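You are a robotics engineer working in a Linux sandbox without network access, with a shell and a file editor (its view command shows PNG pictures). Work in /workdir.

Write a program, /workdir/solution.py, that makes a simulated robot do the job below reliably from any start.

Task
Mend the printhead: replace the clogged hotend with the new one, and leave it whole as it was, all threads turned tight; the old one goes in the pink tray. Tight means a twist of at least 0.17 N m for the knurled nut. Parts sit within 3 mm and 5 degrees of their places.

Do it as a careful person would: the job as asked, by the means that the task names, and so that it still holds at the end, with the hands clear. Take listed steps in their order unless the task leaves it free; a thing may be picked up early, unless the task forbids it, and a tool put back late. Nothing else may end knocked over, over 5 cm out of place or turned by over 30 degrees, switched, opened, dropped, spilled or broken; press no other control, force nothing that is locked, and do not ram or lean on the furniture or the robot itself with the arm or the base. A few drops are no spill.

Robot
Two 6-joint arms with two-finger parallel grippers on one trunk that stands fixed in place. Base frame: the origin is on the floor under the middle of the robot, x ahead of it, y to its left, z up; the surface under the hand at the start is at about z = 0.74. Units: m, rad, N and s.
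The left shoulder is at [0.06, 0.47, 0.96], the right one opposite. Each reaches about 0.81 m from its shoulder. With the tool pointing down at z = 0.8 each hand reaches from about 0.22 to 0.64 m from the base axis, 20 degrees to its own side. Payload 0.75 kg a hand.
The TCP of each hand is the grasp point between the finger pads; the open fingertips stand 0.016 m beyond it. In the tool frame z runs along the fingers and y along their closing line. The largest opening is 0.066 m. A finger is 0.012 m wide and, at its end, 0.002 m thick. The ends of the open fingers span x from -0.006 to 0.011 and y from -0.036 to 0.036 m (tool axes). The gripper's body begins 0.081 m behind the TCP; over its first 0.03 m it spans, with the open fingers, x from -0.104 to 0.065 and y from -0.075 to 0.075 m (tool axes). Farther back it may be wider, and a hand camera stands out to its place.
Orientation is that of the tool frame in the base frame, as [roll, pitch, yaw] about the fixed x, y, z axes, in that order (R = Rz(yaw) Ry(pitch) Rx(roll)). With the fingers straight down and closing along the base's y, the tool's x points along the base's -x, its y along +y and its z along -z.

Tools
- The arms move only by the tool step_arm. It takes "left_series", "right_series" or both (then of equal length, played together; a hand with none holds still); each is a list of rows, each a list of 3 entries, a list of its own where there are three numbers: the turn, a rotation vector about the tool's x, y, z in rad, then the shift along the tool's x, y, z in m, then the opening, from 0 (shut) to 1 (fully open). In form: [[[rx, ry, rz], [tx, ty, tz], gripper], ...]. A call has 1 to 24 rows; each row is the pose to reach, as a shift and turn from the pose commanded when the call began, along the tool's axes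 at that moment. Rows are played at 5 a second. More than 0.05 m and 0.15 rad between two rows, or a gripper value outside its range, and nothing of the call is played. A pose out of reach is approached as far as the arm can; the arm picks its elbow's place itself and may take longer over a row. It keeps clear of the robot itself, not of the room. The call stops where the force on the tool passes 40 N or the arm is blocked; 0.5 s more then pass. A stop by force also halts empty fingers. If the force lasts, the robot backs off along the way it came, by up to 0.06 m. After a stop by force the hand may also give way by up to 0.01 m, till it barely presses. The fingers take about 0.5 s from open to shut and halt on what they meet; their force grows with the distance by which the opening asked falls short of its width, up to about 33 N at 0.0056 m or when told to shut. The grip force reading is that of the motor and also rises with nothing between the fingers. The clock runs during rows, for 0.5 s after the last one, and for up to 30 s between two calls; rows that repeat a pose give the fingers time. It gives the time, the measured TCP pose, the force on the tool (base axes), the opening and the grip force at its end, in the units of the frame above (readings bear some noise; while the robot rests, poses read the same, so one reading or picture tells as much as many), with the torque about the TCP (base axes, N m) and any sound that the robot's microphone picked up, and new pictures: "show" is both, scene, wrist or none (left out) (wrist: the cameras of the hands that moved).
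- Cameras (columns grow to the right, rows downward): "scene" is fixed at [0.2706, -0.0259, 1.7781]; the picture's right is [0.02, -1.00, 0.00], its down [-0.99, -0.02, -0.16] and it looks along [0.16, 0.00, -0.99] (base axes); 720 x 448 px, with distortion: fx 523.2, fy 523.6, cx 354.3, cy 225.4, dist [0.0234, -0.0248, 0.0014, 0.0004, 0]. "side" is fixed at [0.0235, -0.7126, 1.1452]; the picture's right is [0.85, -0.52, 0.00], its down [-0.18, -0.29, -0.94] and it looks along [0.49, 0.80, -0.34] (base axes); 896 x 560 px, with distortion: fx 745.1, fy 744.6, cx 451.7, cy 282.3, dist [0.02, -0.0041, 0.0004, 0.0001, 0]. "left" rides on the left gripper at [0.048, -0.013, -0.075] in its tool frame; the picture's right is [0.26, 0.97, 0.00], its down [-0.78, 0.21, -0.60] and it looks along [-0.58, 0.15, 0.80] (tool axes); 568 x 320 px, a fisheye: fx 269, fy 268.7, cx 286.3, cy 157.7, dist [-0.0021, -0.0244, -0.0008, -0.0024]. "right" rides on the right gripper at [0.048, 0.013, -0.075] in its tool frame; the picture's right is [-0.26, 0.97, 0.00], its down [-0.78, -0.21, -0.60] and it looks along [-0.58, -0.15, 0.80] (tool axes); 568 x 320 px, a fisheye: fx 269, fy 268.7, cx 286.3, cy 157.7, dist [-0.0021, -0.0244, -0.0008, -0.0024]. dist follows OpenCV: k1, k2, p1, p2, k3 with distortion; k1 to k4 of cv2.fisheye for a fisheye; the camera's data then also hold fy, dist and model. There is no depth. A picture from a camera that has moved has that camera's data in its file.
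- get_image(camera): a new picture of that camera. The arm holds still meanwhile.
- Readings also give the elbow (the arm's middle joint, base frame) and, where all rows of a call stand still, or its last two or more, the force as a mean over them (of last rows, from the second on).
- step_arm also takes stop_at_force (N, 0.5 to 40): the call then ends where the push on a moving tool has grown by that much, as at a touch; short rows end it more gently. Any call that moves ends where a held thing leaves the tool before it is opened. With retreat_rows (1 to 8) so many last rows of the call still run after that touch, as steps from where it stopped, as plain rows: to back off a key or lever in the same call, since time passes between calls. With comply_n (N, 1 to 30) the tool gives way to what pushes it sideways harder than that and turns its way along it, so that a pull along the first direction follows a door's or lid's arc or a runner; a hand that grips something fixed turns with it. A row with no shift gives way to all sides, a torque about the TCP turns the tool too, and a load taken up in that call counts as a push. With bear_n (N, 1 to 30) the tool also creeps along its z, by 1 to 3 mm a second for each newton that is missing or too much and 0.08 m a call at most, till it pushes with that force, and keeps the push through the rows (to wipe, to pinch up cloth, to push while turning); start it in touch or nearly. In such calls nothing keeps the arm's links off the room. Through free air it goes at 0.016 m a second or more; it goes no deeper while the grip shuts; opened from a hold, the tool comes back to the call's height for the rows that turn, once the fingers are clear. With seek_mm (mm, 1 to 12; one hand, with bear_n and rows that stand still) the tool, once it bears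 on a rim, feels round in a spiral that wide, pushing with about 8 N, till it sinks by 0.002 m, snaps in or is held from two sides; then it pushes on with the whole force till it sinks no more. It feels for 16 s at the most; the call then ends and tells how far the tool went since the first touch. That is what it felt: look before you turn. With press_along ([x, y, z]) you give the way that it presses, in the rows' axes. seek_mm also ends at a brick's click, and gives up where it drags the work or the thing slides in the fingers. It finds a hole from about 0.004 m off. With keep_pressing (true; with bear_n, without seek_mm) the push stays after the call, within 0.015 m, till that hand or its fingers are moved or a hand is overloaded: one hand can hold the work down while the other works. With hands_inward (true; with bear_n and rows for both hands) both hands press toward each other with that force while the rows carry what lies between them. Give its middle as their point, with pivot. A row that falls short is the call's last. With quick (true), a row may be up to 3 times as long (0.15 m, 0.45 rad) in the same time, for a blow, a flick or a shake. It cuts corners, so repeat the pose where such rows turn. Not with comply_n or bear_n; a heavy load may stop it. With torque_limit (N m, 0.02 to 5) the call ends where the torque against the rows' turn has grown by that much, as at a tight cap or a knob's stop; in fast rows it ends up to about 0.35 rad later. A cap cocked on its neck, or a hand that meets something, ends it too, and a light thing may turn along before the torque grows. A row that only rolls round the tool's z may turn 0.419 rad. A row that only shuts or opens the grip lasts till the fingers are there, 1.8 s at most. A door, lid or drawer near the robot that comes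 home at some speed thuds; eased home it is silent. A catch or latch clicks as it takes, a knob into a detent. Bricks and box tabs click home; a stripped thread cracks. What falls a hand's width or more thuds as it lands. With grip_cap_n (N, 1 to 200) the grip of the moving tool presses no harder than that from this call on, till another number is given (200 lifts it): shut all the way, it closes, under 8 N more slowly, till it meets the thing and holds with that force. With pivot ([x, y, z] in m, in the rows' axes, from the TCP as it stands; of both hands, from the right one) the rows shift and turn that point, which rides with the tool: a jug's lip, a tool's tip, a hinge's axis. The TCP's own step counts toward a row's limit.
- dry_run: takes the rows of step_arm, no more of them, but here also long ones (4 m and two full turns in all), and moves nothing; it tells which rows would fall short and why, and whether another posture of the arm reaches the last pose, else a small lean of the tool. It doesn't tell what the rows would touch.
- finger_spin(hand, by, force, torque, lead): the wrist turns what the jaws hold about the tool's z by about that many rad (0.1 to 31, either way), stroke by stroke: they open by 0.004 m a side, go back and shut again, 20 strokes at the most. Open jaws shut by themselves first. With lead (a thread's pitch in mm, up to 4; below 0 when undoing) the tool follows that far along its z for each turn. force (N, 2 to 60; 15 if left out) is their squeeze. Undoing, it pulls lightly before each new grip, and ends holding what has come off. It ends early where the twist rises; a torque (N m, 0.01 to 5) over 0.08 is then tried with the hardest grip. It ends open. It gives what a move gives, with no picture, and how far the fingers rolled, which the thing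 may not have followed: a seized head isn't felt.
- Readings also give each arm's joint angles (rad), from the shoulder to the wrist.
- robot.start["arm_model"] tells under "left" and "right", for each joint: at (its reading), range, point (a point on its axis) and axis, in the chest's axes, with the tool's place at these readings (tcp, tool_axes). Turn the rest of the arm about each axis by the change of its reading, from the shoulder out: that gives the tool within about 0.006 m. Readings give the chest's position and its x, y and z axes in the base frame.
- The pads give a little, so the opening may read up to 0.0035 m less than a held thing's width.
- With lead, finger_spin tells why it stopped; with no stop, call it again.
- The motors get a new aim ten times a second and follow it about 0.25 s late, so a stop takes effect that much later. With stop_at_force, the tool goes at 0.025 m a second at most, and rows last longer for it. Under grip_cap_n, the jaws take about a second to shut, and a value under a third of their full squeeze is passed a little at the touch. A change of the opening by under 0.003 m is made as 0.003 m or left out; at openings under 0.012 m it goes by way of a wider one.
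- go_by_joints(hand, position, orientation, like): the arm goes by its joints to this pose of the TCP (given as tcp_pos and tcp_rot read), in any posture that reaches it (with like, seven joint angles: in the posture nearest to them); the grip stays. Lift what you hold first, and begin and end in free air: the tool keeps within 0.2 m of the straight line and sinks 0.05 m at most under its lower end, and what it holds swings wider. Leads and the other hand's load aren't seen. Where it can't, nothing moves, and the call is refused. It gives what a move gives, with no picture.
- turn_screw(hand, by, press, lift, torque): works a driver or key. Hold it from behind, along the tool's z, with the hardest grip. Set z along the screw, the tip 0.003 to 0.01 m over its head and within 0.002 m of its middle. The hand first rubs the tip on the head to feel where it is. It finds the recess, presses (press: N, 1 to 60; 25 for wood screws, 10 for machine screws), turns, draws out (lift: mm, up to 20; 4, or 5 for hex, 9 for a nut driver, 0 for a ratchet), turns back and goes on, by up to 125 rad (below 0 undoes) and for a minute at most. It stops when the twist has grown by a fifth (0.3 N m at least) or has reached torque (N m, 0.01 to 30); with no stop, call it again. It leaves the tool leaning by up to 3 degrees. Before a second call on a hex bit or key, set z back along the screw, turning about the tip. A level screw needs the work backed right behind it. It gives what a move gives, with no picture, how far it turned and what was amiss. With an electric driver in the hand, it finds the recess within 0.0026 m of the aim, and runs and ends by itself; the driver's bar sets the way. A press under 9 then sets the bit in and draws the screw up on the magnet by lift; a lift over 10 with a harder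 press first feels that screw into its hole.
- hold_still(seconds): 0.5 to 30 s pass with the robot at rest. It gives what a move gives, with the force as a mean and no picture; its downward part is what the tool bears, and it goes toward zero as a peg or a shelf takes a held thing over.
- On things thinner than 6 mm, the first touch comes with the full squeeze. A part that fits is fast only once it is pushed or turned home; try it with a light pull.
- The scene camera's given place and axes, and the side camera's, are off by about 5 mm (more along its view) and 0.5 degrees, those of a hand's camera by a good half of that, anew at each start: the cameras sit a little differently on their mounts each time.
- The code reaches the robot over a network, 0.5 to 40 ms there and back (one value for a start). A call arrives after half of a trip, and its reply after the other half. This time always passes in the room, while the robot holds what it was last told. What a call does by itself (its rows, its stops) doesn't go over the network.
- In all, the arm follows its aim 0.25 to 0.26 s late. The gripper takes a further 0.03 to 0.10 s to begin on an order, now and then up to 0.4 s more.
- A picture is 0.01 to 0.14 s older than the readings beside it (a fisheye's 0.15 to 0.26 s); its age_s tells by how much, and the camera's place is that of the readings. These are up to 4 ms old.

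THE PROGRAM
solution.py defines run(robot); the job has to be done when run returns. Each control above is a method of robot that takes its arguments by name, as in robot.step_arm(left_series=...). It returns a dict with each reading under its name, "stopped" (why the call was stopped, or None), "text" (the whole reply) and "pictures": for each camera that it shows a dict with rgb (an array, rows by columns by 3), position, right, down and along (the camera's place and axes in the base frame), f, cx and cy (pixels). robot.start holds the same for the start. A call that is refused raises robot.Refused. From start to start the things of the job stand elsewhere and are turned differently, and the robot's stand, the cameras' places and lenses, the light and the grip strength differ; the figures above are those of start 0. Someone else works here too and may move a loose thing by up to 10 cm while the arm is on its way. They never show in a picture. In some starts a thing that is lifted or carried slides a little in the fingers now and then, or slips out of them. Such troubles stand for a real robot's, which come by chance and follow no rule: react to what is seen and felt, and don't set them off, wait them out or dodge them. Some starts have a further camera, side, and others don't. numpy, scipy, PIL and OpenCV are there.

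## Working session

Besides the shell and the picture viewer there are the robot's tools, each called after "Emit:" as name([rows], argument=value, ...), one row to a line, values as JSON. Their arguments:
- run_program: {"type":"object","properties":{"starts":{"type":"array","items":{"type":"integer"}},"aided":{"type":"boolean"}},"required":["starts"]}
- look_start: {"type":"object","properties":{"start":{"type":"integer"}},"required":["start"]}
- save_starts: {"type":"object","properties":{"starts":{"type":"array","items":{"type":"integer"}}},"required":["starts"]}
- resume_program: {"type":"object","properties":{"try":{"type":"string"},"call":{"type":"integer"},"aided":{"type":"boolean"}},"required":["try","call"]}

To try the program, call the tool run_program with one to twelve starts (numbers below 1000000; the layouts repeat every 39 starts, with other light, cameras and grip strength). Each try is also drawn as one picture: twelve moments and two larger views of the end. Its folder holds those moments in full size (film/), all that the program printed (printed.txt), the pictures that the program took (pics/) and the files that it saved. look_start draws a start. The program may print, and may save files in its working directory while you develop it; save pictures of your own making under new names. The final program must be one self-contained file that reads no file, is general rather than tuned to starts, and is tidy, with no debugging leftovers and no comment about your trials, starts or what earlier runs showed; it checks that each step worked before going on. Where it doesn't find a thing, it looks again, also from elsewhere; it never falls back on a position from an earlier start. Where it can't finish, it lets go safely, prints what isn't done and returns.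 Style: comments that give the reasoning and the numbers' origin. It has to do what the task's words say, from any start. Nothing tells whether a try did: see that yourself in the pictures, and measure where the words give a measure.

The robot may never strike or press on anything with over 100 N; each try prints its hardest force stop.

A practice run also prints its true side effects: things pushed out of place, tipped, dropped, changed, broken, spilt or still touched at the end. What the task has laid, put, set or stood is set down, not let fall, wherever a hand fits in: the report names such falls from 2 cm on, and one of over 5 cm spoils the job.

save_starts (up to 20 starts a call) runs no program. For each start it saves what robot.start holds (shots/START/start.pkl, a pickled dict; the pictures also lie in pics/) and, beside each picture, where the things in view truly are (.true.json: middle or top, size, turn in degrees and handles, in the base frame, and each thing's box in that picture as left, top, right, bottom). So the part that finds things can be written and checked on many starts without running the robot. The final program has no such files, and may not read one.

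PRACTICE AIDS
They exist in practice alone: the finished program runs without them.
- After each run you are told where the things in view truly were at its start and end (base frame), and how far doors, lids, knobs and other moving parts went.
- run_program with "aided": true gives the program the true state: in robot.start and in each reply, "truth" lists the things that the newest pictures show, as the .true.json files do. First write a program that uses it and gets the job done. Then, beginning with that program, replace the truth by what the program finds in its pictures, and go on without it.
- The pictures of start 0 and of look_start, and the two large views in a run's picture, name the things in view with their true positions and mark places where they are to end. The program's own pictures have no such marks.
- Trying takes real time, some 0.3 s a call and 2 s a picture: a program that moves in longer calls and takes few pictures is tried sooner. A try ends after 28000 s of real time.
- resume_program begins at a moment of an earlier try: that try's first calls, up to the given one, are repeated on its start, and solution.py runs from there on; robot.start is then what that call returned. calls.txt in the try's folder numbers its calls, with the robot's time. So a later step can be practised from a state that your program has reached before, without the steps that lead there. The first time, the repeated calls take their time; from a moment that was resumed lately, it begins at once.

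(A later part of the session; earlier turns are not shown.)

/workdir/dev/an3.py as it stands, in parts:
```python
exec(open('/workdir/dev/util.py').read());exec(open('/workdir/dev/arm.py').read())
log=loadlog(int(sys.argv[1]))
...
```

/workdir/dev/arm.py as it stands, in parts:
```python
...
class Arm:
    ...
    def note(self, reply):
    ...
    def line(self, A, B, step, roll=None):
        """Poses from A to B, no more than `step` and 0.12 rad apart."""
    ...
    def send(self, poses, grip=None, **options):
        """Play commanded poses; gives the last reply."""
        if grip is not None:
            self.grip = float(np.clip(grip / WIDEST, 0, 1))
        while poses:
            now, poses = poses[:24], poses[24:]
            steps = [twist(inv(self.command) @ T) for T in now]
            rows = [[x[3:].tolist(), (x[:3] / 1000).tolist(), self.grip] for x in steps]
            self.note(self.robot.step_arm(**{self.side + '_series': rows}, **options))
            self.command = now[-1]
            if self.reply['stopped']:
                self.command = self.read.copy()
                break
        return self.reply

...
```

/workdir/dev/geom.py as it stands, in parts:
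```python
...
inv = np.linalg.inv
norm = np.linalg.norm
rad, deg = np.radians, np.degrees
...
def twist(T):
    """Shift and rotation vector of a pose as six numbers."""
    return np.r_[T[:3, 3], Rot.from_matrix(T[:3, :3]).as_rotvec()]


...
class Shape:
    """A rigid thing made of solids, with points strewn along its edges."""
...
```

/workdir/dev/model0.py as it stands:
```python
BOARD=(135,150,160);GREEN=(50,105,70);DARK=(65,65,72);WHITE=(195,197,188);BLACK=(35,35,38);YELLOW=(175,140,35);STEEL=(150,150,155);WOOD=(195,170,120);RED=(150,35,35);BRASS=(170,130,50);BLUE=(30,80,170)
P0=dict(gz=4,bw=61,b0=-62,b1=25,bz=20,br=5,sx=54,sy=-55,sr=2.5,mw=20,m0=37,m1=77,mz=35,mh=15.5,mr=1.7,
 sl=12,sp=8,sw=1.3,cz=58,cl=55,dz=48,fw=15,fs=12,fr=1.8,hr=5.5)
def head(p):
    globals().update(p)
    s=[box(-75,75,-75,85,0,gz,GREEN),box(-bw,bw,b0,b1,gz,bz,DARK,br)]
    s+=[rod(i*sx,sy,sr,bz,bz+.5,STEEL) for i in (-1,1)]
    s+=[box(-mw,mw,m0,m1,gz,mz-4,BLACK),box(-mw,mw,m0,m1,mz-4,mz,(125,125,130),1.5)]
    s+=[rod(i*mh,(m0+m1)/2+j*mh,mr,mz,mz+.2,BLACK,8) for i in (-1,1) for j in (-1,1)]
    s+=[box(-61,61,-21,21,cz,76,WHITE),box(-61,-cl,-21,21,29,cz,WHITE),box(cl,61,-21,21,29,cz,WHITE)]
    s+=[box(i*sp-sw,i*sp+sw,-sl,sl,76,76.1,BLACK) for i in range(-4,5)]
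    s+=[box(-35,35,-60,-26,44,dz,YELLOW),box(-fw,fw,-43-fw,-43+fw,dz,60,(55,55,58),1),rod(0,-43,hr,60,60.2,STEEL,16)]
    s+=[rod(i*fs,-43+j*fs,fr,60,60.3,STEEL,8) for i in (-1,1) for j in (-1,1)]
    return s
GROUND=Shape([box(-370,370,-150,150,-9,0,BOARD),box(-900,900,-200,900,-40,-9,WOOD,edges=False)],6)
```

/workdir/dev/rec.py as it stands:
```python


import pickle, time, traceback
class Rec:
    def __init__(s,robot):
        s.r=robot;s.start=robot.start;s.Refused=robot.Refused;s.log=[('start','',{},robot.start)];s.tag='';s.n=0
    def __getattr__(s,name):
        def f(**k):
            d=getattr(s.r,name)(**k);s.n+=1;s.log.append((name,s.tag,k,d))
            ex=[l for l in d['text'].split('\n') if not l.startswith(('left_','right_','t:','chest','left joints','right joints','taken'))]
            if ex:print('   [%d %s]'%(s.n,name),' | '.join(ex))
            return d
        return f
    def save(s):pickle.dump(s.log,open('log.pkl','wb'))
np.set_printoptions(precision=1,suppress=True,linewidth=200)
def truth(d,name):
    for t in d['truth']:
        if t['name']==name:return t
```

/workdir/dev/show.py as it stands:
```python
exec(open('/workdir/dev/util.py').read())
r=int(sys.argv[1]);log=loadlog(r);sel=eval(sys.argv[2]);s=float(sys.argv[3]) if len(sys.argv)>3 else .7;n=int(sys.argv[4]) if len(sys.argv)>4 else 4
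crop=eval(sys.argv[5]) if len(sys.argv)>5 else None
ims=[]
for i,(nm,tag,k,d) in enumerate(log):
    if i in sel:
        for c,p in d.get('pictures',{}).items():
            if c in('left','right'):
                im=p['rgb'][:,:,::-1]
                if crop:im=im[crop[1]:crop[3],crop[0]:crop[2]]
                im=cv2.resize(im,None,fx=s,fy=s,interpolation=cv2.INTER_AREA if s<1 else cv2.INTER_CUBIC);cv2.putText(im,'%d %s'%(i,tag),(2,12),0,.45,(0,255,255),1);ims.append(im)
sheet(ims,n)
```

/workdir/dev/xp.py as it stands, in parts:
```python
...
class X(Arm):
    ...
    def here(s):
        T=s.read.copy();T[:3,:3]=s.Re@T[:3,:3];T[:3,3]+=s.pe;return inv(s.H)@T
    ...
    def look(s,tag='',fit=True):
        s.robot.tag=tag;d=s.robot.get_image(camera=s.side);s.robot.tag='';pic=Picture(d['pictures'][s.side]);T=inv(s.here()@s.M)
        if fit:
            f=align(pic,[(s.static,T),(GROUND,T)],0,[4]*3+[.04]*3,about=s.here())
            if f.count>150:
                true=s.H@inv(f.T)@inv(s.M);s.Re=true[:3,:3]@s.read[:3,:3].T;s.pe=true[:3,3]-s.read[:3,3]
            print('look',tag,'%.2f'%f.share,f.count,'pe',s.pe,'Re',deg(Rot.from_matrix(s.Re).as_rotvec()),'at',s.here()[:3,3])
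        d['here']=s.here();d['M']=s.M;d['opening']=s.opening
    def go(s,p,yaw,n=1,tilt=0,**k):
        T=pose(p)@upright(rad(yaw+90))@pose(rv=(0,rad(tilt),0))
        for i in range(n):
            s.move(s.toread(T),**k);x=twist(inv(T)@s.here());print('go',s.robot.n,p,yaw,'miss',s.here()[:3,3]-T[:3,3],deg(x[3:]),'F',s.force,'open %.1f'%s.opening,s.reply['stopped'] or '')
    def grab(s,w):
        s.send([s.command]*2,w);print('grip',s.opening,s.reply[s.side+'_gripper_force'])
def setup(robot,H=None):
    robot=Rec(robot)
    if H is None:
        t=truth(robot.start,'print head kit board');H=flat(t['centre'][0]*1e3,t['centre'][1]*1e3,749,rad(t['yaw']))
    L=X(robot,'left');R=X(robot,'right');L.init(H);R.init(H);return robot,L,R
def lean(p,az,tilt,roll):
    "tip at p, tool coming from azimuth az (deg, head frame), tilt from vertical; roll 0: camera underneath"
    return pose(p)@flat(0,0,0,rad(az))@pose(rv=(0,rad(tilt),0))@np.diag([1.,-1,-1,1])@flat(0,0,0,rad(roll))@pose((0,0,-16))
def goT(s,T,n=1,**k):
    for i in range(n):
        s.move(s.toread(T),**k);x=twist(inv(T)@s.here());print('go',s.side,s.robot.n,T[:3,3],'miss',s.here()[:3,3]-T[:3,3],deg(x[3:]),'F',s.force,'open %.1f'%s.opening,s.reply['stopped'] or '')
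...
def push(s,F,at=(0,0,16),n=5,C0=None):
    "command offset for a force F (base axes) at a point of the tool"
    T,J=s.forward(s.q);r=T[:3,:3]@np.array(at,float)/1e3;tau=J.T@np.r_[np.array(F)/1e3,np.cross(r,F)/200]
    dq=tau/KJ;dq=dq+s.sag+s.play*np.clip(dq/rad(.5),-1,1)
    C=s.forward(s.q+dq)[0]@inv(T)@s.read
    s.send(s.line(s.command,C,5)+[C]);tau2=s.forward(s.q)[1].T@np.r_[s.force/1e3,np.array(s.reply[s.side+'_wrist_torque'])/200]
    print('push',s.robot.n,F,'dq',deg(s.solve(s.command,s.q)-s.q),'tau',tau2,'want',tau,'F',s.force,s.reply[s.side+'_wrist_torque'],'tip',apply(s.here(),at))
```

View /workdir/start0/pics/000_scene.png

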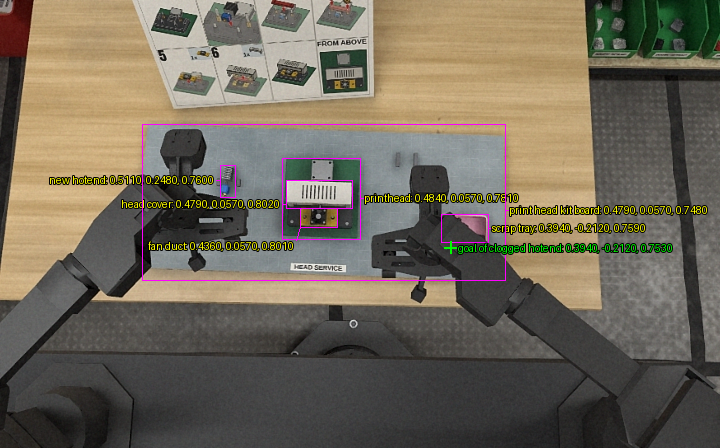

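View /workdir/start0/pics/000_side.png

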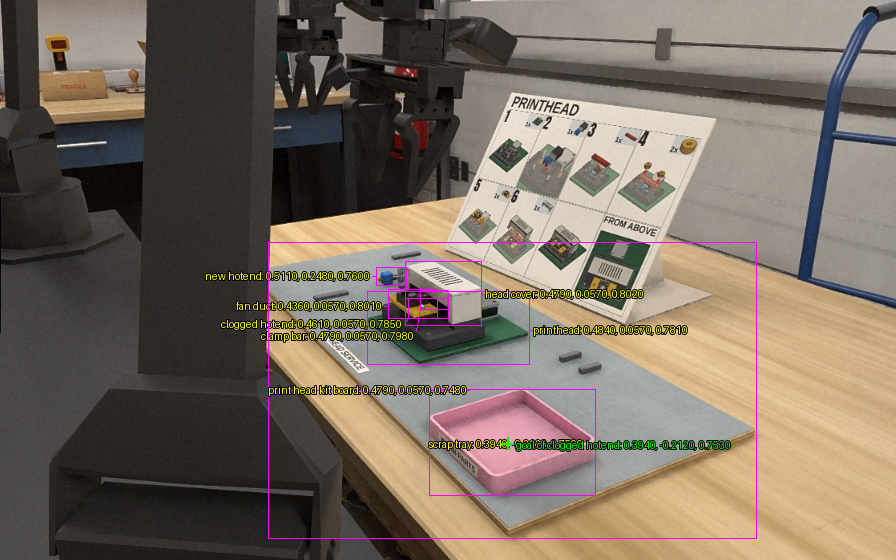

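```bash
cd /workdir; ls runs/008_start8 runs/008_start8/film; tail -n 40 runs/008_start8/printed.txt | cut -c1-250; cat shots/8/pics/000_scene.true.json | head -c 3000
```

```text
runs/008_start8:
calls.txt
film
film.png
log.pkl
pics
printed.txt
solution.py

runs/008_start8/film:
00_0s.png
01_9s.png
02_9s.png
03_15s.png
04_15s.png
05_21s.png
06_21s.png
07_27s.png
08_27s.png
09_32s.png
10_32s.png
11_37s.png
go right 4 [ 79.8 -55.7 101.3] miss [0.3 0.5 3.7] [ 0.  -0.  -0.2] F [ -5.6 -10.7   0.8] open 0.0 
look r 0.66 554 pe [ 3.6 -7.6  4.6] Re [ 3.7  3.1 -3.6] at [ 87.7 -51.7 109.6]
cam [168.6 -43.7 147.4] [ 60.8  38.1  85.1   0.5  11.8 -90.9]
go right 6 [ 58.8 -43.7  56.3] miss [0.2 1.3 4.2] [0.2 0.  0.5] F [-4.1 -9.4  2.8] open 0.0 
go right 7 [ 58.8 -43.7  56.3] miss [-1.7  0.2  3.2] [ 0.6  0.1 -0.5] F [-5.5 -9.5  4.2] open 0.0 
look r 0.41 349 pe [ 4.9 -8.2  5.8] Re [ 3.5  3.9 -3.4] at [ 57.7 -42.2  60.8]
go right 9 [ 58.8 -43.7  44.3] miss [ 1.1 -0.  -0.4] [-0.  -0.1  0.2] F [1.  1.7 3.6] open 0.0 
go right 10 [ 58.8 -43.7  44.3] miss [-0.2 -0.  -0.2] [-0.   0.   0.3] F [ -3.3 -11.    3.6] open 0.0 
look r 0.32 289 pe [ 4.3 -9.2  6. ] Re [ 3.4  4.7 -3.3] at [ 59.7 -44.3  44.3]
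go right 12 [ 58.8 -43.7  36.3] miss [-1.3  0.7  3.5] [0.3 0.1 0.2] F [-3.4 -9.5  6.9] open 0.0 
look r 0.32 285 pe [ 3.8 -8.5  5. ] Re [ 3.3  3.9 -3. ] at [ 56.8 -43.4  38.8]
push 14 [0, 0, -5] dq [ 0.1  1.5  1.1 -0.7  0.5  0.8] tau [ 0.2 -7.3 -3.7 -0.1 -1.5 -0. ] want [0.  3.3 2.  0.  0.7 0. ] F [-1.8 -3.1 11.4] [0.42, -0.18, 0.12] tip [ 47.  -37.2  27.6]
look press 0.35 308 pe [ 3.5 -7.7  4.3] Re [ 3.5  3.2 -2.9] at [ 56.1 -43.3  38.1]
push 16 [0, 0, -10] dq [ 0.1  2.6  1.6 -1.7  1.3  2. ] tau [  0.1 -12.   -6.7  -0.2  -2.6  -0. ] want [0.  6.7 3.9 0.1 1.4 0. ] F [-1.1 -2.1 18.1] [0.5, -0.23, 0.11] tip [ 46.7 -37.6  27.1]
look press 0.33 285 pe [ 3.6 -7.8  4.4] Re [ 3.4  3.3 -3. ] at [ 56.5 -43.4  38.4]
push 18 [0, 0, -15] dq [0.  3.5 2.3 0.2 1.9 0.1] tau [ -0.1 -15.5  -9.4  -0.2  -3.7  -0. ] want [ 0.  10.   5.9  0.1  2.2  0. ] F [ 0.4 -0.1 22.6] [0.65, -0.31, 0.12] tip [ 47.4 -37.3  27.6]
look press 0.32 280 pe [ 3.1 -7.3  3.8] Re [ 3.7  3.6 -2.8] at [ 56.7 -43.6  38.3]
push 20 [0, 0, -20] dq [0.1 4.5 2.8 0.  2.9 0.2] tau [  0.2 -19.9 -14.   -0.3  -5.7  -0. ] want [ 0.  13.3  7.9  0.2  2.9  0. ] F [ 4.3  8.1 26.6] [0.79, -0.41, 0.1] tip [ 47.8 -37.6  26.9]
look press 0.31 272 pe [ 2.8 -6.6  3.7] Re [ 3.9  3.5 -2.5] at [ 56.7 -43.6  38.2]
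push 22 [0, 0, -20] dq [0.  4.4 2.9 0.2 2.8 0.2] tau [  0.  -20.3 -14.   -0.2  -5.6   0.1] want [ 0.  13.3  7.9  0.2  2.8  0. ] F [ 3.9  7.2 27.6] [0.83, -0.25, 0.02] tip [ 47.5 -38.   27. ]
look press 0.30 258 pe [ 2.7 -6.6  3.7] Re [ 3.8  3.7 -2.4] at [ 57.1 -43.7  38.4]
go 24 [-20, 0, 130] 90 miss [ 1.1 -0.6  0.8] [ 0.3  0.  -0.1] F [-10.8  10.4  -0.4] open 66.0 
go 25 [-20, 0, 130] 90 miss [0.1 1.1 0.8] [ 0.  -0.2 -0.1] F [-10.4  10.8  -0.6] open 66.0 
look all 0.96 692 pe [-4.2 -0.2 -1. ] Re [-1.4 -0.4  2.7] at [-19.7  -3.  129.8]
go 27 [0, 0, 100] 90 miss [-2.5  2.4 -0.3] [-0.2 -0.4  0.4] F [-11.9  13.4   0.5] open 66.0 
look all 0.90 1048 pe [-4.3  0.1 -1.2] Re [-1.6 -0.5  2.6] at [-2.8  2.2 99.5]
go 29 [0, 0, 77] 90 miss [-4.9  5.5  5.7] [0.3 0.1 1.7] F [ 0.2  4.3 12.2] open 66.0 
go 30 [0, 0, 77] 90 miss [-4.9  6.4  3. ] [ 0.3 -0.1  2.5] F [-10.8  17.1  10.7] open 66.0 
look all 0.84 957 pe [-4.5  0.2 -1. ] Re [-1.6 -0.3  2.9] at [-5.1  6.2 80.2]
go 32 [0, 0, 77] 90 miss [-5.8  6.5  2.3] [-0.  -0.1  2.3] F [ 2.   4.7 12. ] open 66.0 
look all 0.83 932 pe [-4.5  0.  -1.1] Re [-1.7 -0.5  2.8] at [-5.7  6.5 79.2]
grip 41.6 32.3
look held cover 0.81 867 pe [-4.8 -0.1 -0.8] Re [-1.7 -0.6  2.7] at [-5.8 -1.4 78.1]
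push 38 [0, 0, 5] dq [ 0.1 -2.   0.1 -0.6  0.2  0.3] tau [-0.2  5.8  3.7  1.  -0.9 -0. ] want [ 0.  -2.3 -1.  -0.3  0.4 -0. ] F [ -5.4   6.1 -12.9] [-1.22, -0.69, -0.38] tip [-8.9 -1.9 71. ]
look pull 0.42 272 pe [-5.   0.6 -1.5] Re [ 0.1 -0.3  1.9] at [-6.1 -1.9 77.5]
   R [ 0.6  0.5 32.2] [ 48.6 -38.6  26.6]
   [40 step_arm] heard: pop
push 40 [0, 0, 10] dq [-0.  -1.6  0.1 -0.1 -0.1  0.2] tau [-0.3  2.3  0.6  0.3 -1.   0. ] want [ 0.  -4.7 -2.1 -0.6  0.8 -0. ] F [ 1.5 -0.5 -5.8] [-0.33, -0.08, -0.02] tip [-8.9  0.7 82.4]
look pull 0.40 238 pe [-4.9 -0.7 -2.4] Re [ 1.7 -0.   1.6] at [-3.9  0.8 88.7]
   R [ 1.9  4.2 31.1] [ 48.6 -38.6  26.7]
{"time_s": 0.0, "things": [{"name": "printhead", "centre": [0.423, 0.156, 0.781], "size": [0.15, 0.16, 0.064], "yaw": -89.0, "tilt": 0, "foot_top_z": [0.749, 0.813], "box": [280, 170, 360, 253]}, {"name": "new hotend", "centre": [0.329, 0.262, 0.757], "size": [0.022, 0.062, 0.016], "yaw": -101.0, "tilt": 0, "foot_top_z": [0.749, 0.765], "box": [254, 221, 275, 250]}, {"name": "fan duct", "centre": [0.375, 0.155, 0.801], "size": [0.07, 0.034, 0.016], "yaw": -89.0, "tilt": 0, "foot_top_z": [0.793, 0.809], "box": [297, 212, 335, 235]}, {"name": "head cover", "centre": [0.418, 0.156, 0.802], "size": [0.122, 0.042, 0.047], "yaw": -89.0, "tilt": 0, "foot_top_z": [0.778, 0.825], "box": [289, 183, 352, 222]}, {"name": "clogged hotend", "centre": [0.4, 0.156, 0.785], "size": [0.022, 0.062, 0.016], "yaw": -89.0, "tilt": 0, "foot_top_z": [0.777, 0.793]}, {"name": "pink tray", "top": [0.343, -0.116, 0.753], "size": [0.112, 0.108], "yaw": -89.0}, {"name": "scrap tray", "centre": [0.343, -0.116, 0.759], "size": [0.12, 0.116, 0.02], "yaw": -89.0, "tilt": 0, "foot_top_z": [0.749, 0.769], "box": [404, 243, 473, 311]}, {"name": "print head kit board",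 "centre": [0.418, 0.156, 0.748], "size": [0.74, 0.3, 0.017], "yaw": -89.0, "tilt": 0, "foot_top_z": [0.74, 0.757], "box": [138, 131, 502, 323]}, {"name": "print head leaflet", "centre": [0.731, 0.223, 0.873], "size": [0.42, 0.193, 0.265], "yaw": -86.0, "tilt": 0, "foot_top_z": [0.74, 1.005], "box": [229, -5, 442, 137]}]}
```

```bash
cd /workdir; python3 - <<'E'
s=open('dev/arm.py').read()
s=s.replace("if self.reply['stopped']:\n                self.command = self.read.copy()\n                break","if self.reply['stopped'] or 'out of reach' in self.reply['text']:\n                self.command = self.read.copy()\n                break")
open('dev/arm.py','w').write(s)
E
cat > dev/e7.py <<'E'
def hold(R):
    goT(R,lean([70,-50,90],-30,45,-90),2,grip=0);R.look('r')
    goT(R,lean([49,-38,45],-30,45,-90),2);R.look('r');goT(R,lean([49,-38,33],-30,45,-90),2)
    goT(R,lean([49,-38,25],-30,45,-90),1,step=3,free=False)
    for f in (10,20):push(R,[0,0,-f])
def run(robot):
    robot,L,R=setup(robot)
    try:
        L.go([-200,0,200],90);hold(R)
        t=25
        L.go([-20,0,130],90,2,tilt=t);L.look('all');L.go([0,0,100],90,1,tilt=t);L.look('all')
        L.go([0,0,77],90,2,step=10,tilt=t);L.look('all');L.go([0,0,77],90,1,tilt=t);L.look('all')
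        L.grab(0);L.look('held cover');L.static=Shape(BASE+DUCT)
        for f in (5,10,14,18,22,26,30):
            push(L,[0,0,f],(0,0,8));L.look('pull')
            if L.here()[2,3]>84 or L.reply['stopped']:break
        L.go([0,0,130],90,1,tilt=t,step=10);L.look('held cover')
        R.note(L.reply);goT(R,lean([90,-60,70],-30,45,-90),1);goT(R,lean([200,-100,120],-30,45,-90),1)
        L.go([-170,70,140],90,1,tilt=t);L.look('held cover',False);L.go([-170,70,47],90,2,step=10,free=False,tilt=t);L.look('held cover',False);L.grab(66);L.go([-170,70,110],90,1);L.look('parked cover',False)
        for p,yaw in (([0,0,110],90),([0,20,100],0),([0,-10,110],0),([0,0,100],-45),([0,0,100],-90),([0,-10,100],-170)):
            L.go(p,yaw,2);L.look('no cover')
        L.go([0,-43,100],90,2);L.look('no cover');L.go([0,-43,62],90,2,step=10,grip=50);L.look('no cover');L.go([0,-43,60],90,1);L.look('no cover')
        L.grab(0);L.look('held duct');L.static=Shape(BASE)
        for z in (63,66,70,80,100):
            L.go([0,-43,z],90,1,step=5,free=False);L.look('held duct')
        L.go([0,-115,100],90,1);L.look('held duct');L.go([0,-115,15],90,2,step=10,free=False);L.look('held duct',False);L.grab(55);L.go([0,-115,90],90,1);L.look('parked duct',False)
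        for p,yaw in (([0,-10,100],90),([0,0,90],0),([0,-30,90],0),([0,0,90],-45),([0,-10,90],-90),([0,-10,90],-170)):
            L.go(p,yaw,2,grip=66);L.look('no duct')
        print(deg(L.play),deg(L.sag))
    finally: robot.save()
E
cat > dev/mk <<'E'
#!/bin/sh
cd /workdir; cat dev/geom.py dev/track.py dev/arm.py dev/rec.py dev/model0.py dev/xp.py dev/$1.py > solution.py
E
chmod +x dev/mk; dev/mk e7
```

```text
(no output)
```

Emit:
run_program(starts=[8], aided=true)

```text
start 8: the program crashed; ended at 35 s after 32 calls; force stops 0; side effects: head base is still touched; head cover is still touched; picture: runs/009_start8/film.png
truly, at the start (base frame, m): printhead middle [0.423, 0.156, 0.781], turned -89.0 degrees; new hotend middle [0.329, 0.262, 0.757], turned -101.0 degrees; fan duct middle [0.375, 0.155, 0.801], turned -89.0 degrees; head cover middle [0.418, 0.156, 0.802], turned -89.0 degrees; clogged hotend middle [0.4, 0.156, 0.785], turned -89.0 degrees; pink tray top [0.343, -0.116, 0.753], turned -89.0 degrees; scrap tray middle [0.343, -0.116, 0.759], turned -89.0 degrees; print head kit board middle [0.418, 0.156, 0.748], turned -89.0 degrees; print head leaflet middle [0.731, 0.223, 0.873], turned -86.0 degrees
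truly, at the end (base frame, m): printhead middle [0.422, 0.155, 0.781], turned -89.0 degrees; new hotend middle [0.329, 0.262, 0.757], turned -101.0 degrees; clamp bar middle [0.417, 0.155, 0.798], turned -89.0 degrees; fan duct middle [0.374, 0.154, 0.801], turned -89.0 degrees; knurled nut middle [0.416, 0.189, 0.81], turned -89.0 degrees; knurled nut middle [0.418, 0.121, 0.81], turned -89.0 degrees; head cover middle [0.42, 0.155, 0.855], turned -89.0 degrees; clogged hotend middle [0.399, 0.155, 0.785], turned -89.0 degrees; pink tray top [0.343, -0.116, 0.753], turned -89.0 degrees; print head kit board middle [0.417, 0.156, 0.748], turned -89.0 degrees; scrap tray middle [0.343, -0.116, 0.759], turned -89.0 degrees; print head leaflet middle [0.731, 0.223, 0.873], turned -86.0 degrees
1.6] Re [-1.3  0.9  3.6] at [-1.2  0.7 78.4]
grip 41.099999999999994 33.0
look held cover 0.63 963 pe [-0.   0.9  1.4] Re [-1.2  0.8  3.6] at [-1.  -2.  78.3]
push 26 [0, 0, 5] dq [-0.  -1.9 -0.6  0.7 -0.4  0. ] tau [ 0.9  6.1  5.5 -0.6  1.2  0.1] want [ 0.  -2.4 -1.4  0.3 -0.1  0. ] F [ -6.8   2.7 -11.9] [-0.23, -0.33, 0.24] tip [ 2.4 -2.1 71.1]
look pull 0.29 304 pe [0.2 1.2 1.5] Re [-1.6  1.   3.9] at [-1.4 -1.8 78.4]
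push 28 [0, 0, 10] dq [-0.1 -1.4 -0.4  0.6 -0.5 -0.2] tau [-0.2  4.   2.5 -0.5  0.2 -0. ] want [ 0.  -4.7 -2.8  0.5 -0.2  0. ] F [ 0.   0.5 -8.4] [-0.01, -0.01, -0.01] tip [ 7.4  3.3 84.3]
look pull 0.26 312 pe [0.  1.4 1.7] Re [-1.7  1.   3.7] at [ 3.7  3.  91.6]
go 30 [0, 0, 130] 90 miss [-0.3  0.8  1.4] [ 0.2  0.1 -0.1] F [-0.5  0.9 -6. ] open 41.1 
look held cover 0.26 307 pe [-1.2  2.1  1. ] Re [-2.1  0.7  3.6] at [ -1.   -0.4 130.7]
Traceback (most recent call last):
  File "solution.py", line 510, in run
    R.note(L.reply);goT(R,lean([90,-60,70],-30,45,-90),1);goT(R,lean([200,-100,120],-30,45,-90),1)
                    ~~~^^^^^^^^^^^^^^^^^^^^^^^^^^^^^^^^^^
  File "solution.py", line 484, in goT
    s.move(s.toread(T),**k);x=twist(inv(T)@s.here());print('go',s.side,s.robot.n,T[:3,3],'miss',s.here()[:3,3]-T[:3,3],deg(x[3:]),'F',s.force,'open %.1f'%s.opening,s.reply['stopped'] or '')
    ~~~~~~^^^^^^^^^^^^^^^^^
  File "solution.py", line 416, in move
    return self.follow(self.line(self.read, T, step, self.roll_to(T)[0]), **more)
           ~~~~~~~~~~~^^^^^^^^^^^^^^^^^^^^^^^^^^^^^^^^^^^^^^^^^^^^^^^^^^^^^^^^^^^
  File "solution.py", line 407, in follow
    self.send(commands + commands[-1:] * rest, grip, **options)
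    ~~~~~~~~~^^^^^^^^^^^^^^^^^^^^^^^^^^^^^^^^^^^^^^^^^^^^^^^^^^
  File "solution.py", line 384, in send
    self.note(self.robot.step_arm(**{self.side + '_series': rows}, **options))
              ~~~~~~~~~~~~~~~~~~~^^^^^^^^^^^^^^^^^^^^^^^^^^^^^^^^^^^^^^^^^^^^
  File "solution.py", line 425, in f
    d=getattr(s.r,name)(**k);s.n+=1;s.log.append((name,s.tag,k,d))
Refused: row 1 steps farther than a row can; nothing moved
```

```bash
cd /workdir; python3 - <<'E'
s=open('dev/arm.py').read()
s=s.replace("""        while poses:
            now, poses""","""        poses = [T for A, B in zip([self.command] + poses, poses)
                 for T in (self.line(A, B, 45) if (norm(twist(inv(A) @ B).reshape(2, 3), axis=1) > (48, .14)).any() else [B])]
        while poses:
            now, poses""")
open('dev/arm.py','w').write(s)
E
dev/mk e7; head -30 runs/009_start8/printed.txt | cut -c1-220
```

```text
go 1 [-200, 0, 200] 90 miss [1.9 1.6 0.9] [0.4 0.7 0.1] F [-8.   2.4 -0.8] open 66.0 
go right 3 [ 79.8 -55.7 101.3] miss [0.9 0.  2.6] [ 0.3  0.3 -1. ] F [2.6 2.  4.2] open 0.0 
go right 4 [ 79.8 -55.7 101.3] miss [-0.5 -0.3  3.9] [ 0.  -0.1 -0.3] F [-4.  -5.3  1.9] open 0.0 
look r 0.61 525 pe [ 4.8 -8.1  5.2] Re [ 3.3  3.5 -3.3] at [ 87.5 -51.3 110.4]
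go right 6 [ 58.8 -43.7  56.3] miss [0.6 0.7 4.2] [ 0.3 -0.1  0.6] F [ -5.6 -13.    3. ] open 0.0 
go right 7 [ 58.8 -43.7  56.3] miss [-0.9  0.9  1.4] [ 0.1 -0.1  0. ] F [-3.1 -7.7  3.1] open 0.0 
look r 0.41 379 pe [ 4.4 -8.   5.5] Re [ 3.2  3.6 -3.4] at [ 57.8 -43.3  58. ]
go right 9 [ 58.8 -43.7  44.3] miss [ 0.3 -0.1  0.3] [ 0.2  0.1 -0.4] F [0.6 1.2 3.7] open 0.0 
go right 10 [ 58.8 -43.7  44.3] miss [-0.1  0.1  0.7] [-0.2  0.1 -0.4] F [ -5.2 -13.    3.8] open 0.0 
go right 11 [ 58.8 -43.7  36.3] miss [-1.9  0.7  2.5] [ 0.5  0.  -0.2] F [-2.  -7.5  5.9] open 0.0 
push 12 [0, 0, -10] dq [ 0.1  2.6  1.6 -0.4  1.2  0.8] tau [  0.4 -11.6  -6.2  -0.2  -2.4  -0.1] want [0.  6.7 3.9 0.1 1.5 0. ] F [-2.3 -3.3 18. ] [0.44, -0.31, 0.1] tip [ 47.7 -36.8  27.9]
push 13 [0, 0, -20] dq [ 0.1  4.5  2.9 -0.3  2.5  0.7] tau [  0.6 -20.4 -12.9  -0.2  -5.2  -0.1] want [ 0.  13.3  7.9  0.1  2.9  0. ] F [ 0.8  3.1 29.1] [0.71, -0.4, 0.09] tip [ 48.6 -36.4  28.4]
go 14 [-20, 0, 130] 90 miss [2.2 1.2 2.1] [0.4 0.1 0.6] F [-4.3  2.   1.3] open 66.0 
go 15 [-20, 0, 130] 90 miss [-1.7 -3.7 -1.8] [-0.8 -0.3 -0.6] F [-2.2  1.4  1.7] open 66.0 
look all 0.83 1333 pe [0.8 0.4 2. ] Re [-1.7  0.7  3.3] at [-22.   -2.9 130.2]
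go 17 [0, 0, 100] 90 miss [-0.3  0.6  0.9] [ 0.3 -0.1  0.2] F [-7.7  4.5  2.3] open 66.0 
look all 0.79 1252 pe [-0.1  0.4  1.6] Re [-1.4  0.9  3.5] at [ -0.3  -0.3 100.5]
go 19 [0, 0, 77] 90 miss [-0.2  0.1 -0.7] [-0.  -0.3  0.1] F [ 1.7 -1.4  3.8] open 66.0 
go 20 [0, 0, 77] 90 miss [-0.9  0.6  1.2] [0.2 0.2 0.3] F [10.6 -6.  -4.7] open 66.0 
look all 0.73 1120 pe [ 0.1  0.1 -0.2] Re [-1.2  1.1  3.4] at [-0.6  0.7 76.4]
go 22 [0, 0, 77] 90 miss [-0.8  0.6 -0.4] [ 0.  -0.   0.2] F [10.2 -5.9 -4.5] open 66.0 
look all 0.74 1140 pe [0.2 0.5 1.6] Re [-1.3  0.9  3.6] at [-1.2  0.7 78.4]
grip 41.099999999999994 33.0
look held cover 0.63 963 pe [-0.   0.9  1.4] Re [-1.2  0.8  3.6] at [-1.  -2.  78.3]
push 26 [0, 0, 5] dq [-0.  -1.9 -0.6  0.7 -0.4  0. ] tau [ 0.9  6.1  5.5 -0.6  1.2  0.1] want [ 0.  -2.4 -1.4  0.3 -0.1  0. ] F [ -6.8   2.7 -11.9] [-0.23, -0.33, 0.24] tip [ 2.4 -2.1 71.1]
look pull 0.29 304 pe [0.2 1.2 1.5] Re [-1.6  1.   3.9] at [-1.4 -1.8 78.4]
push 28 [0, 0, 10] dq [-0.1 -1.4 -0.4  0.6 -0.5 -0.2] tau [-0.2  4.   2.5 -0.5  0.2 -0. ] want [ 0.  -4.7 -2.8  0.5 -0.2  0. ] F [ 0.   0.5 -8.4] [-0.01, -0.01, -0.01] tip [ 7.4  3.3 84.3]
look pull 0.26 312 pe [0.  1.4 1.7] Re [-1.7  1.   3.7] at [ 3.7  3.  91.6]
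go 30 [0, 0, 130] 90 miss [-0.3  0.8  1.4] [ 0.2  0.1 -0.1] F [-0.5  0.9 -6. ] open 41.1 
look held cover 0.26 307 pe [-1.2  2.1  1. ] Re [-2.1  0.7  3.6] at [ -1.   -0.4 130.7]
```

Emit:
run_program(starts=[8], aided=true)

```text
start 8: the program ran to its end; ended at 114 s after 106 calls; force stops 0; side effects: none; picture: runs/010_start8/film.png
truly, at the start (base frame, m): printhead middle [0.423, 0.156, 0.781], turned -89.0 degrees; new hotend middle [0.329, 0.262, 0.757], turned -101.0 degrees; fan duct middle [0.375, 0.155, 0.801], turned -89.0 degrees; head cover middle [0.418, 0.156, 0.802], turned -89.0 degrees; clogged hotend middle [0.4, 0.156, 0.785], turned -89.0 degrees; pink tray top [0.343, -0.116, 0.753], turned -89.0 degrees; scrap tray middle [0.343, -0.116, 0.759], turned -89.0 degrees; print head kit board middle [0.418, 0.156, 0.748], turned -89.0 degrees; print head leaflet middle [0.731, 0.223, 0.873], turned -86.0 degrees
truly, at the end (base frame, m): printhead middle [0.423, 0.155, 0.781], turned -89.0 degrees; new hotend middle [0.329, 0.262, 0.757], turned -101.0 degrees; clamp bar middle [0.418, 0.155, 0.798], turned -89.0 degrees; fan duct middle [0.305, 0.15, 0.757], turned -88.0 degrees; knurled nut middle [0.417, 0.189, 0.81], turned -89.0 degrees; knurled nut middle [0.418, 0.121, 0.81], turned -89.0 degrees; head cover middle [0.488, 0.327, 0.773], turned -89.0 degrees; clogged hotend middle [0.399, 0.155, 0.785], turned -89.0 degrees; pink tray top [0.343, -0.116, 0.753], turned -89.0 degrees; print head kit board middle [0.417, 0.156, 0.748], turned -89.0 degrees; scrap tray middle [0.343, -0.116, 0.759], turned -89.0 degrees; print head leaflet middle [0.731, 0.223, 0.873], turned -86.0 degrees
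.4  3.1] at [ -0.7 -45.2  67.3]
go 77 [0, -43, 80] 90 miss [ 0.1 -0.1 -1.2] [-0.1  0.3  0. ] F [ 0.4  0.1 -7. ] open 32.9 
look held duct 0.46 296 pe [-3.2 -0.6  0.6] Re [-1.5  0.1  3.5] at [  0.9 -42.7  80.1]
go 79 [0, -43, 100] 90 miss [ 0.5  0.6 -0.5] [0.1 0.1 0.3] F [ 1.4 -1.4 -6.9] open 32.9 
look held duct 0.47 315 pe [-3.5  1.2 -0.1] Re [-2.9  0.1  3. ] at [ -1.3 -42.7  98.8]
go 81 [0, -115, 100] 90 miss [1.  0.9 1.2] [ 0.1 -0.1  0.2] F [ 7.7 -9.  -3.6] open 32.9 
look held duct 0.37 208 pe [-3.3  1.8  0.1] Re [-1.   0.6  2.3] at [   0.4 -113.8  101.4]
go 83 [0, -115, 15] 90 miss [-0.7  0.4  1.4] [0.  0.1 0.2] F [-0.7 -1.6  8.5] open 32.9 
go 84 [0, -115, 15] 90 miss [-0.6  0.4  1.3] [0.2 0.1 0.2] F [-7.6  9.6  8.5] open 32.9 
grip 55.1 0.5
go 87 [0, -115, 90] 90 miss [0.7 0.3 0.5] [0.3 0.  0.1] F [ 0.7 -0.4 -7. ] open 54.9 
go 89 [0, -10, 100] 90 miss [-0.9  1.5 -0.7] [ 0.  -0.2  0.3] F [-8.3  8.4 -0.3] open 65.9 
go 90 [0, -10, 100] 90 miss [-0.5 -0.1 -1.5] [-0.1  0.  -0.1] F [ 10.5 -10.   -3.3] open 65.9 
look no duct 0.62 473 pe [-2.7 -0.4  0.5] Re [-1.2  0.2  3.1] at [ 1.7 -9.5 98.9]
go 92 [0, 0, 90] 0 miss [-0.1 -0.4 -0.3] [-0.  -0.   0.2] F [-6.4  5.4  1.4] open 65.9 
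go 93 [0, 0, 90] 0 miss [ 0.1 -0.   0.3] [-0.   0.   0.1] F [-8.8  7.6  0. ] open 65.9 
look no duct 0.63 383 pe [-0.2  0.3  0.3] Re [-1.8 -0.3  3.2] at [-0.5  2.5 90.1]
go 95 [0, -30, 90] 0 miss [ 0.1 -0.6 -0.6] [-0.2  0.2 -0. ] F [ 11.  -10.5  -4.2] open 65.9 
go 96 [0, -30, 90] 0 miss [ 0.1 -0.7 -0.5] [-0.1  0.1 -0. ] F [10.2 -9.9 -3.3] open 65.9 
look no duct 0.67 579 pe [0.1 0.8 0.2] Re [-1.9 -0.   3.2] at [ -0.4 -30.4  89.4]
go 98 [0, 0, 90] -45 miss [ 0.2 -0.6  0.1] [-0.1 -0.2  0.2] F [-10.2   7.9   0.6] open 65.9 
go 99 [0, 0, 90] -45 miss [ 0.  -0.1 -0.2] [-0.1 -0.2  0.2] F [-7.7  6.9  1.2] open 65.9 
look no duct 0.60 404 pe [ 1.3 -0.5  0.3] Re [-2.   0.1  3.2] at [ 1.3  1.  89.9]
go 101 [0, -10, 90] -90 miss [-0.   1.1 -0.1] [ 0.1 -0.2 -0.3] F [ 7.5 -6.3 -4.7] open 65.9 
go 102 [0, -10, 90] -90 miss [-0.3 -0.1 -0.7] [ 0.2 -0.  -0.2] F [11.3 -9.3 -3.5] open 65.9 
look no duct 0.60 444 pe [ 2.2 -2.   0.9] Re [-2.1  0.6  3.4] at [ 1.2 -9.2 89.9]
go 104 [0, -10, 90] -170 miss [ 0.4 -0.9 -0.7] [-0.  -0.2 -0.1] F [ 9.9 -9.2 -4.3] open 65.9 
go 105 [0, -10, 90] -170 miss [-0.2 -0.4 -0.5] [-0.1 -0.2  0. ] F [ 4.6 -3.9 -3.9] open 65.9 
look no duct 0.58 322 pe [-2.1 -3.3  0.8] Re [-2.   0.5  3.4] at [  1.  -14.7  89.4]
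[0.1 0.8 0.5 0.1 0.2 0.1] [ 0.1 -0.5  0.3  0.1 -0.3  0.1]
```

```bash
cd /workdir; sed -n '31,$p' runs/010_start8/printed.txt | cut -c1-200 | sed -n '22,48p'; python3 dev/show.py 10 "range(40,64)" 1 2
```

```text
go 55 [0, 0, 100] -90 miss [-0.5  0.2  0.3] [-0.1  0.  -0.3] F [ 8.4 -7.3 -3.1] open 66.0 
look no cover 0.66 632 pe [ 1.7 -2.3  1.2] Re [-2.   0.5  3.4] at [  0.6   0.1 100.8]
go 57 [0, -10, 100] -170 miss [-0.4 -0.2  0.6] [-0.1  0.   0. ] F [11.3 -9.1 -3. ] open 66.0 
go 58 [0, -10, 100] -170 miss [-0.2 -0.2  0.5] [-0.1  0.   0.1] F [-8.1  7.3  1.7] open 66.0 
look no cover 0.71 559 pe [-1.3 -3.5  0.7] Re [-2.   0.5  3.4] at [  0.9 -13.2 100. ]
go 61 [0, -43, 100] 90 miss [-1.   1.3  0.3] [ 0.1 -0.1 -0. ] F [ 7.7 -7.  -3.9] open 66.0 
go 62 [0, -43, 100] 90 miss [-0.6  0.7  0.4] [ 0.1 -0.   0. ] F [ 8.9 -9.1 -3. ] open 66.0 
look no cover 0.76 714 pe [-2.5 -0.7  0.6] Re [-1.5  0.3  3.2] at [ -3.4 -43.5 100.3]
go 64 [0, -43, 62] 90 miss [ 0.6 -0.1  1.2] [0.1 0.1 0.2] F [ 1.4 -1.4  4.1] open 50.1 
go 65 [0, -43, 62] 90 miss [-0.4  0.  -1. ] [-0. -0. -0.] F [ 1.  -0.9  2.5] open 50.1 
look no cover 0.64 526 pe [-2.4 -0.5  0.1] Re [-0.8  0.5  3.2] at [ -0.6 -42.9  60.5]
go 67 [0, -43, 60] 90 miss [-0.1 -0.4  0. ] [ 0. -0. -0.] F [ 9.6 -8.8 -4.7] open 50.1 
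look no cover 0.65 529 pe [-2.2 -0.3  0.2] Re [-0.7  0.6  3.2] at [ -0.4 -43.2  60.1]
grip 32.9 32.9
look held duct 0.58 469 pe [-2.3 -0.3  0.3] Re [-0.4  0.9  3.3] at [ -0.7 -44.1  60.2]
go 71 [0, -43, 63] 90 miss [-0.9 -1.1 -1.4] [-0.5 -0.2 -0.1] F [ 6.5 -6.3 -1. ] open 32.9 
look held duct 0.47 303 pe [-3.3 -0.1 -0.2] Re [-0.5 -0.1  2.9] at [ -1.1 -45.   61.1]
go 73 [0, -43, 66] 90 miss [-0.2 -1.7 -1.5] [-0.1 -0.1  0.2] F [-1.4  1.4 -7.4] open 32.9 
look held duct 0.44 286 pe [-3.6  0.  -0.4] Re [-0.8 -0.2  2.9] at [ -0.3 -45.   64.3]
go 75 [0, -43, 70] 90 miss [-0.5 -2.1 -2.4] [-0.1 -0.1  0.2] F [-1.3 -0.2 -8.1] open 32.9 
look held duct 0.39 253 pe [-3.7  0.2 -0.7] Re [-1.9 -0.4  3.1] at [ -0.7 -45.2  67.3]
go 77 [0, -43, 80] 90 miss [ 0.1 -0.1 -1.2] [-0.1  0.3  0. ] F [ 0.4  0.1 -7. ] open 32.9 
look held duct 0.46 296 pe [-3.2 -0.6  0.6] Re [-1.5  0.1  3.5] at [  0.9 -42.7  80.1]
go 79 [0, -43, 100] 90 miss [ 0.5  0.6 -0.5] [0.1 0.1 0.3] F [ 1.4 -1.4 -6.9] open 32.9 
look held duct 0.47 315 pe [-3.5  1.2 -0.1] Re [-2.9  0.1  3. ] at [ -1.3 -42.7  98.8]
go 81 [0, -115, 100] 90 miss [1.  0.9 1.2] [ 0.1 -0.1  0.2] F [ 7.7 -9.  -3.6] open 32.9 
look held duct 0.37 208 pe [-3.3  1.8  0.1] Re [-1.   0.6  2.3] at [   0.4 -113.8  101.4]
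```

View /workdir/v/a.png

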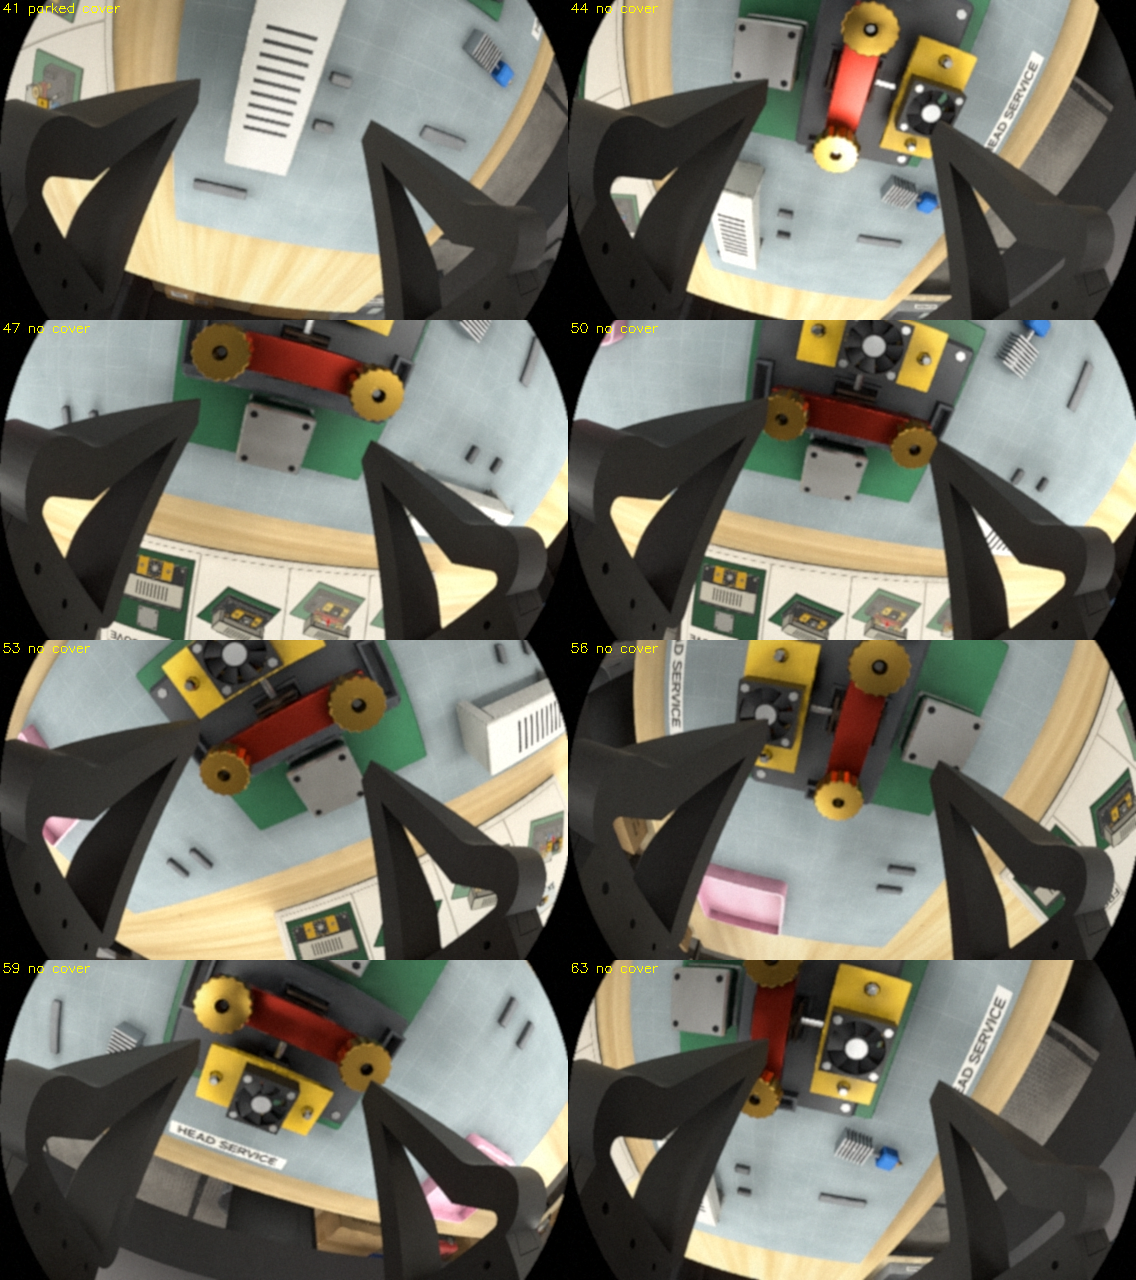

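```bash
cd /workdir; python3 dev/show.py 10 "[68,70,76,82,85,88,91,97,103,106]" 1 2
```

```text
(no output)
```

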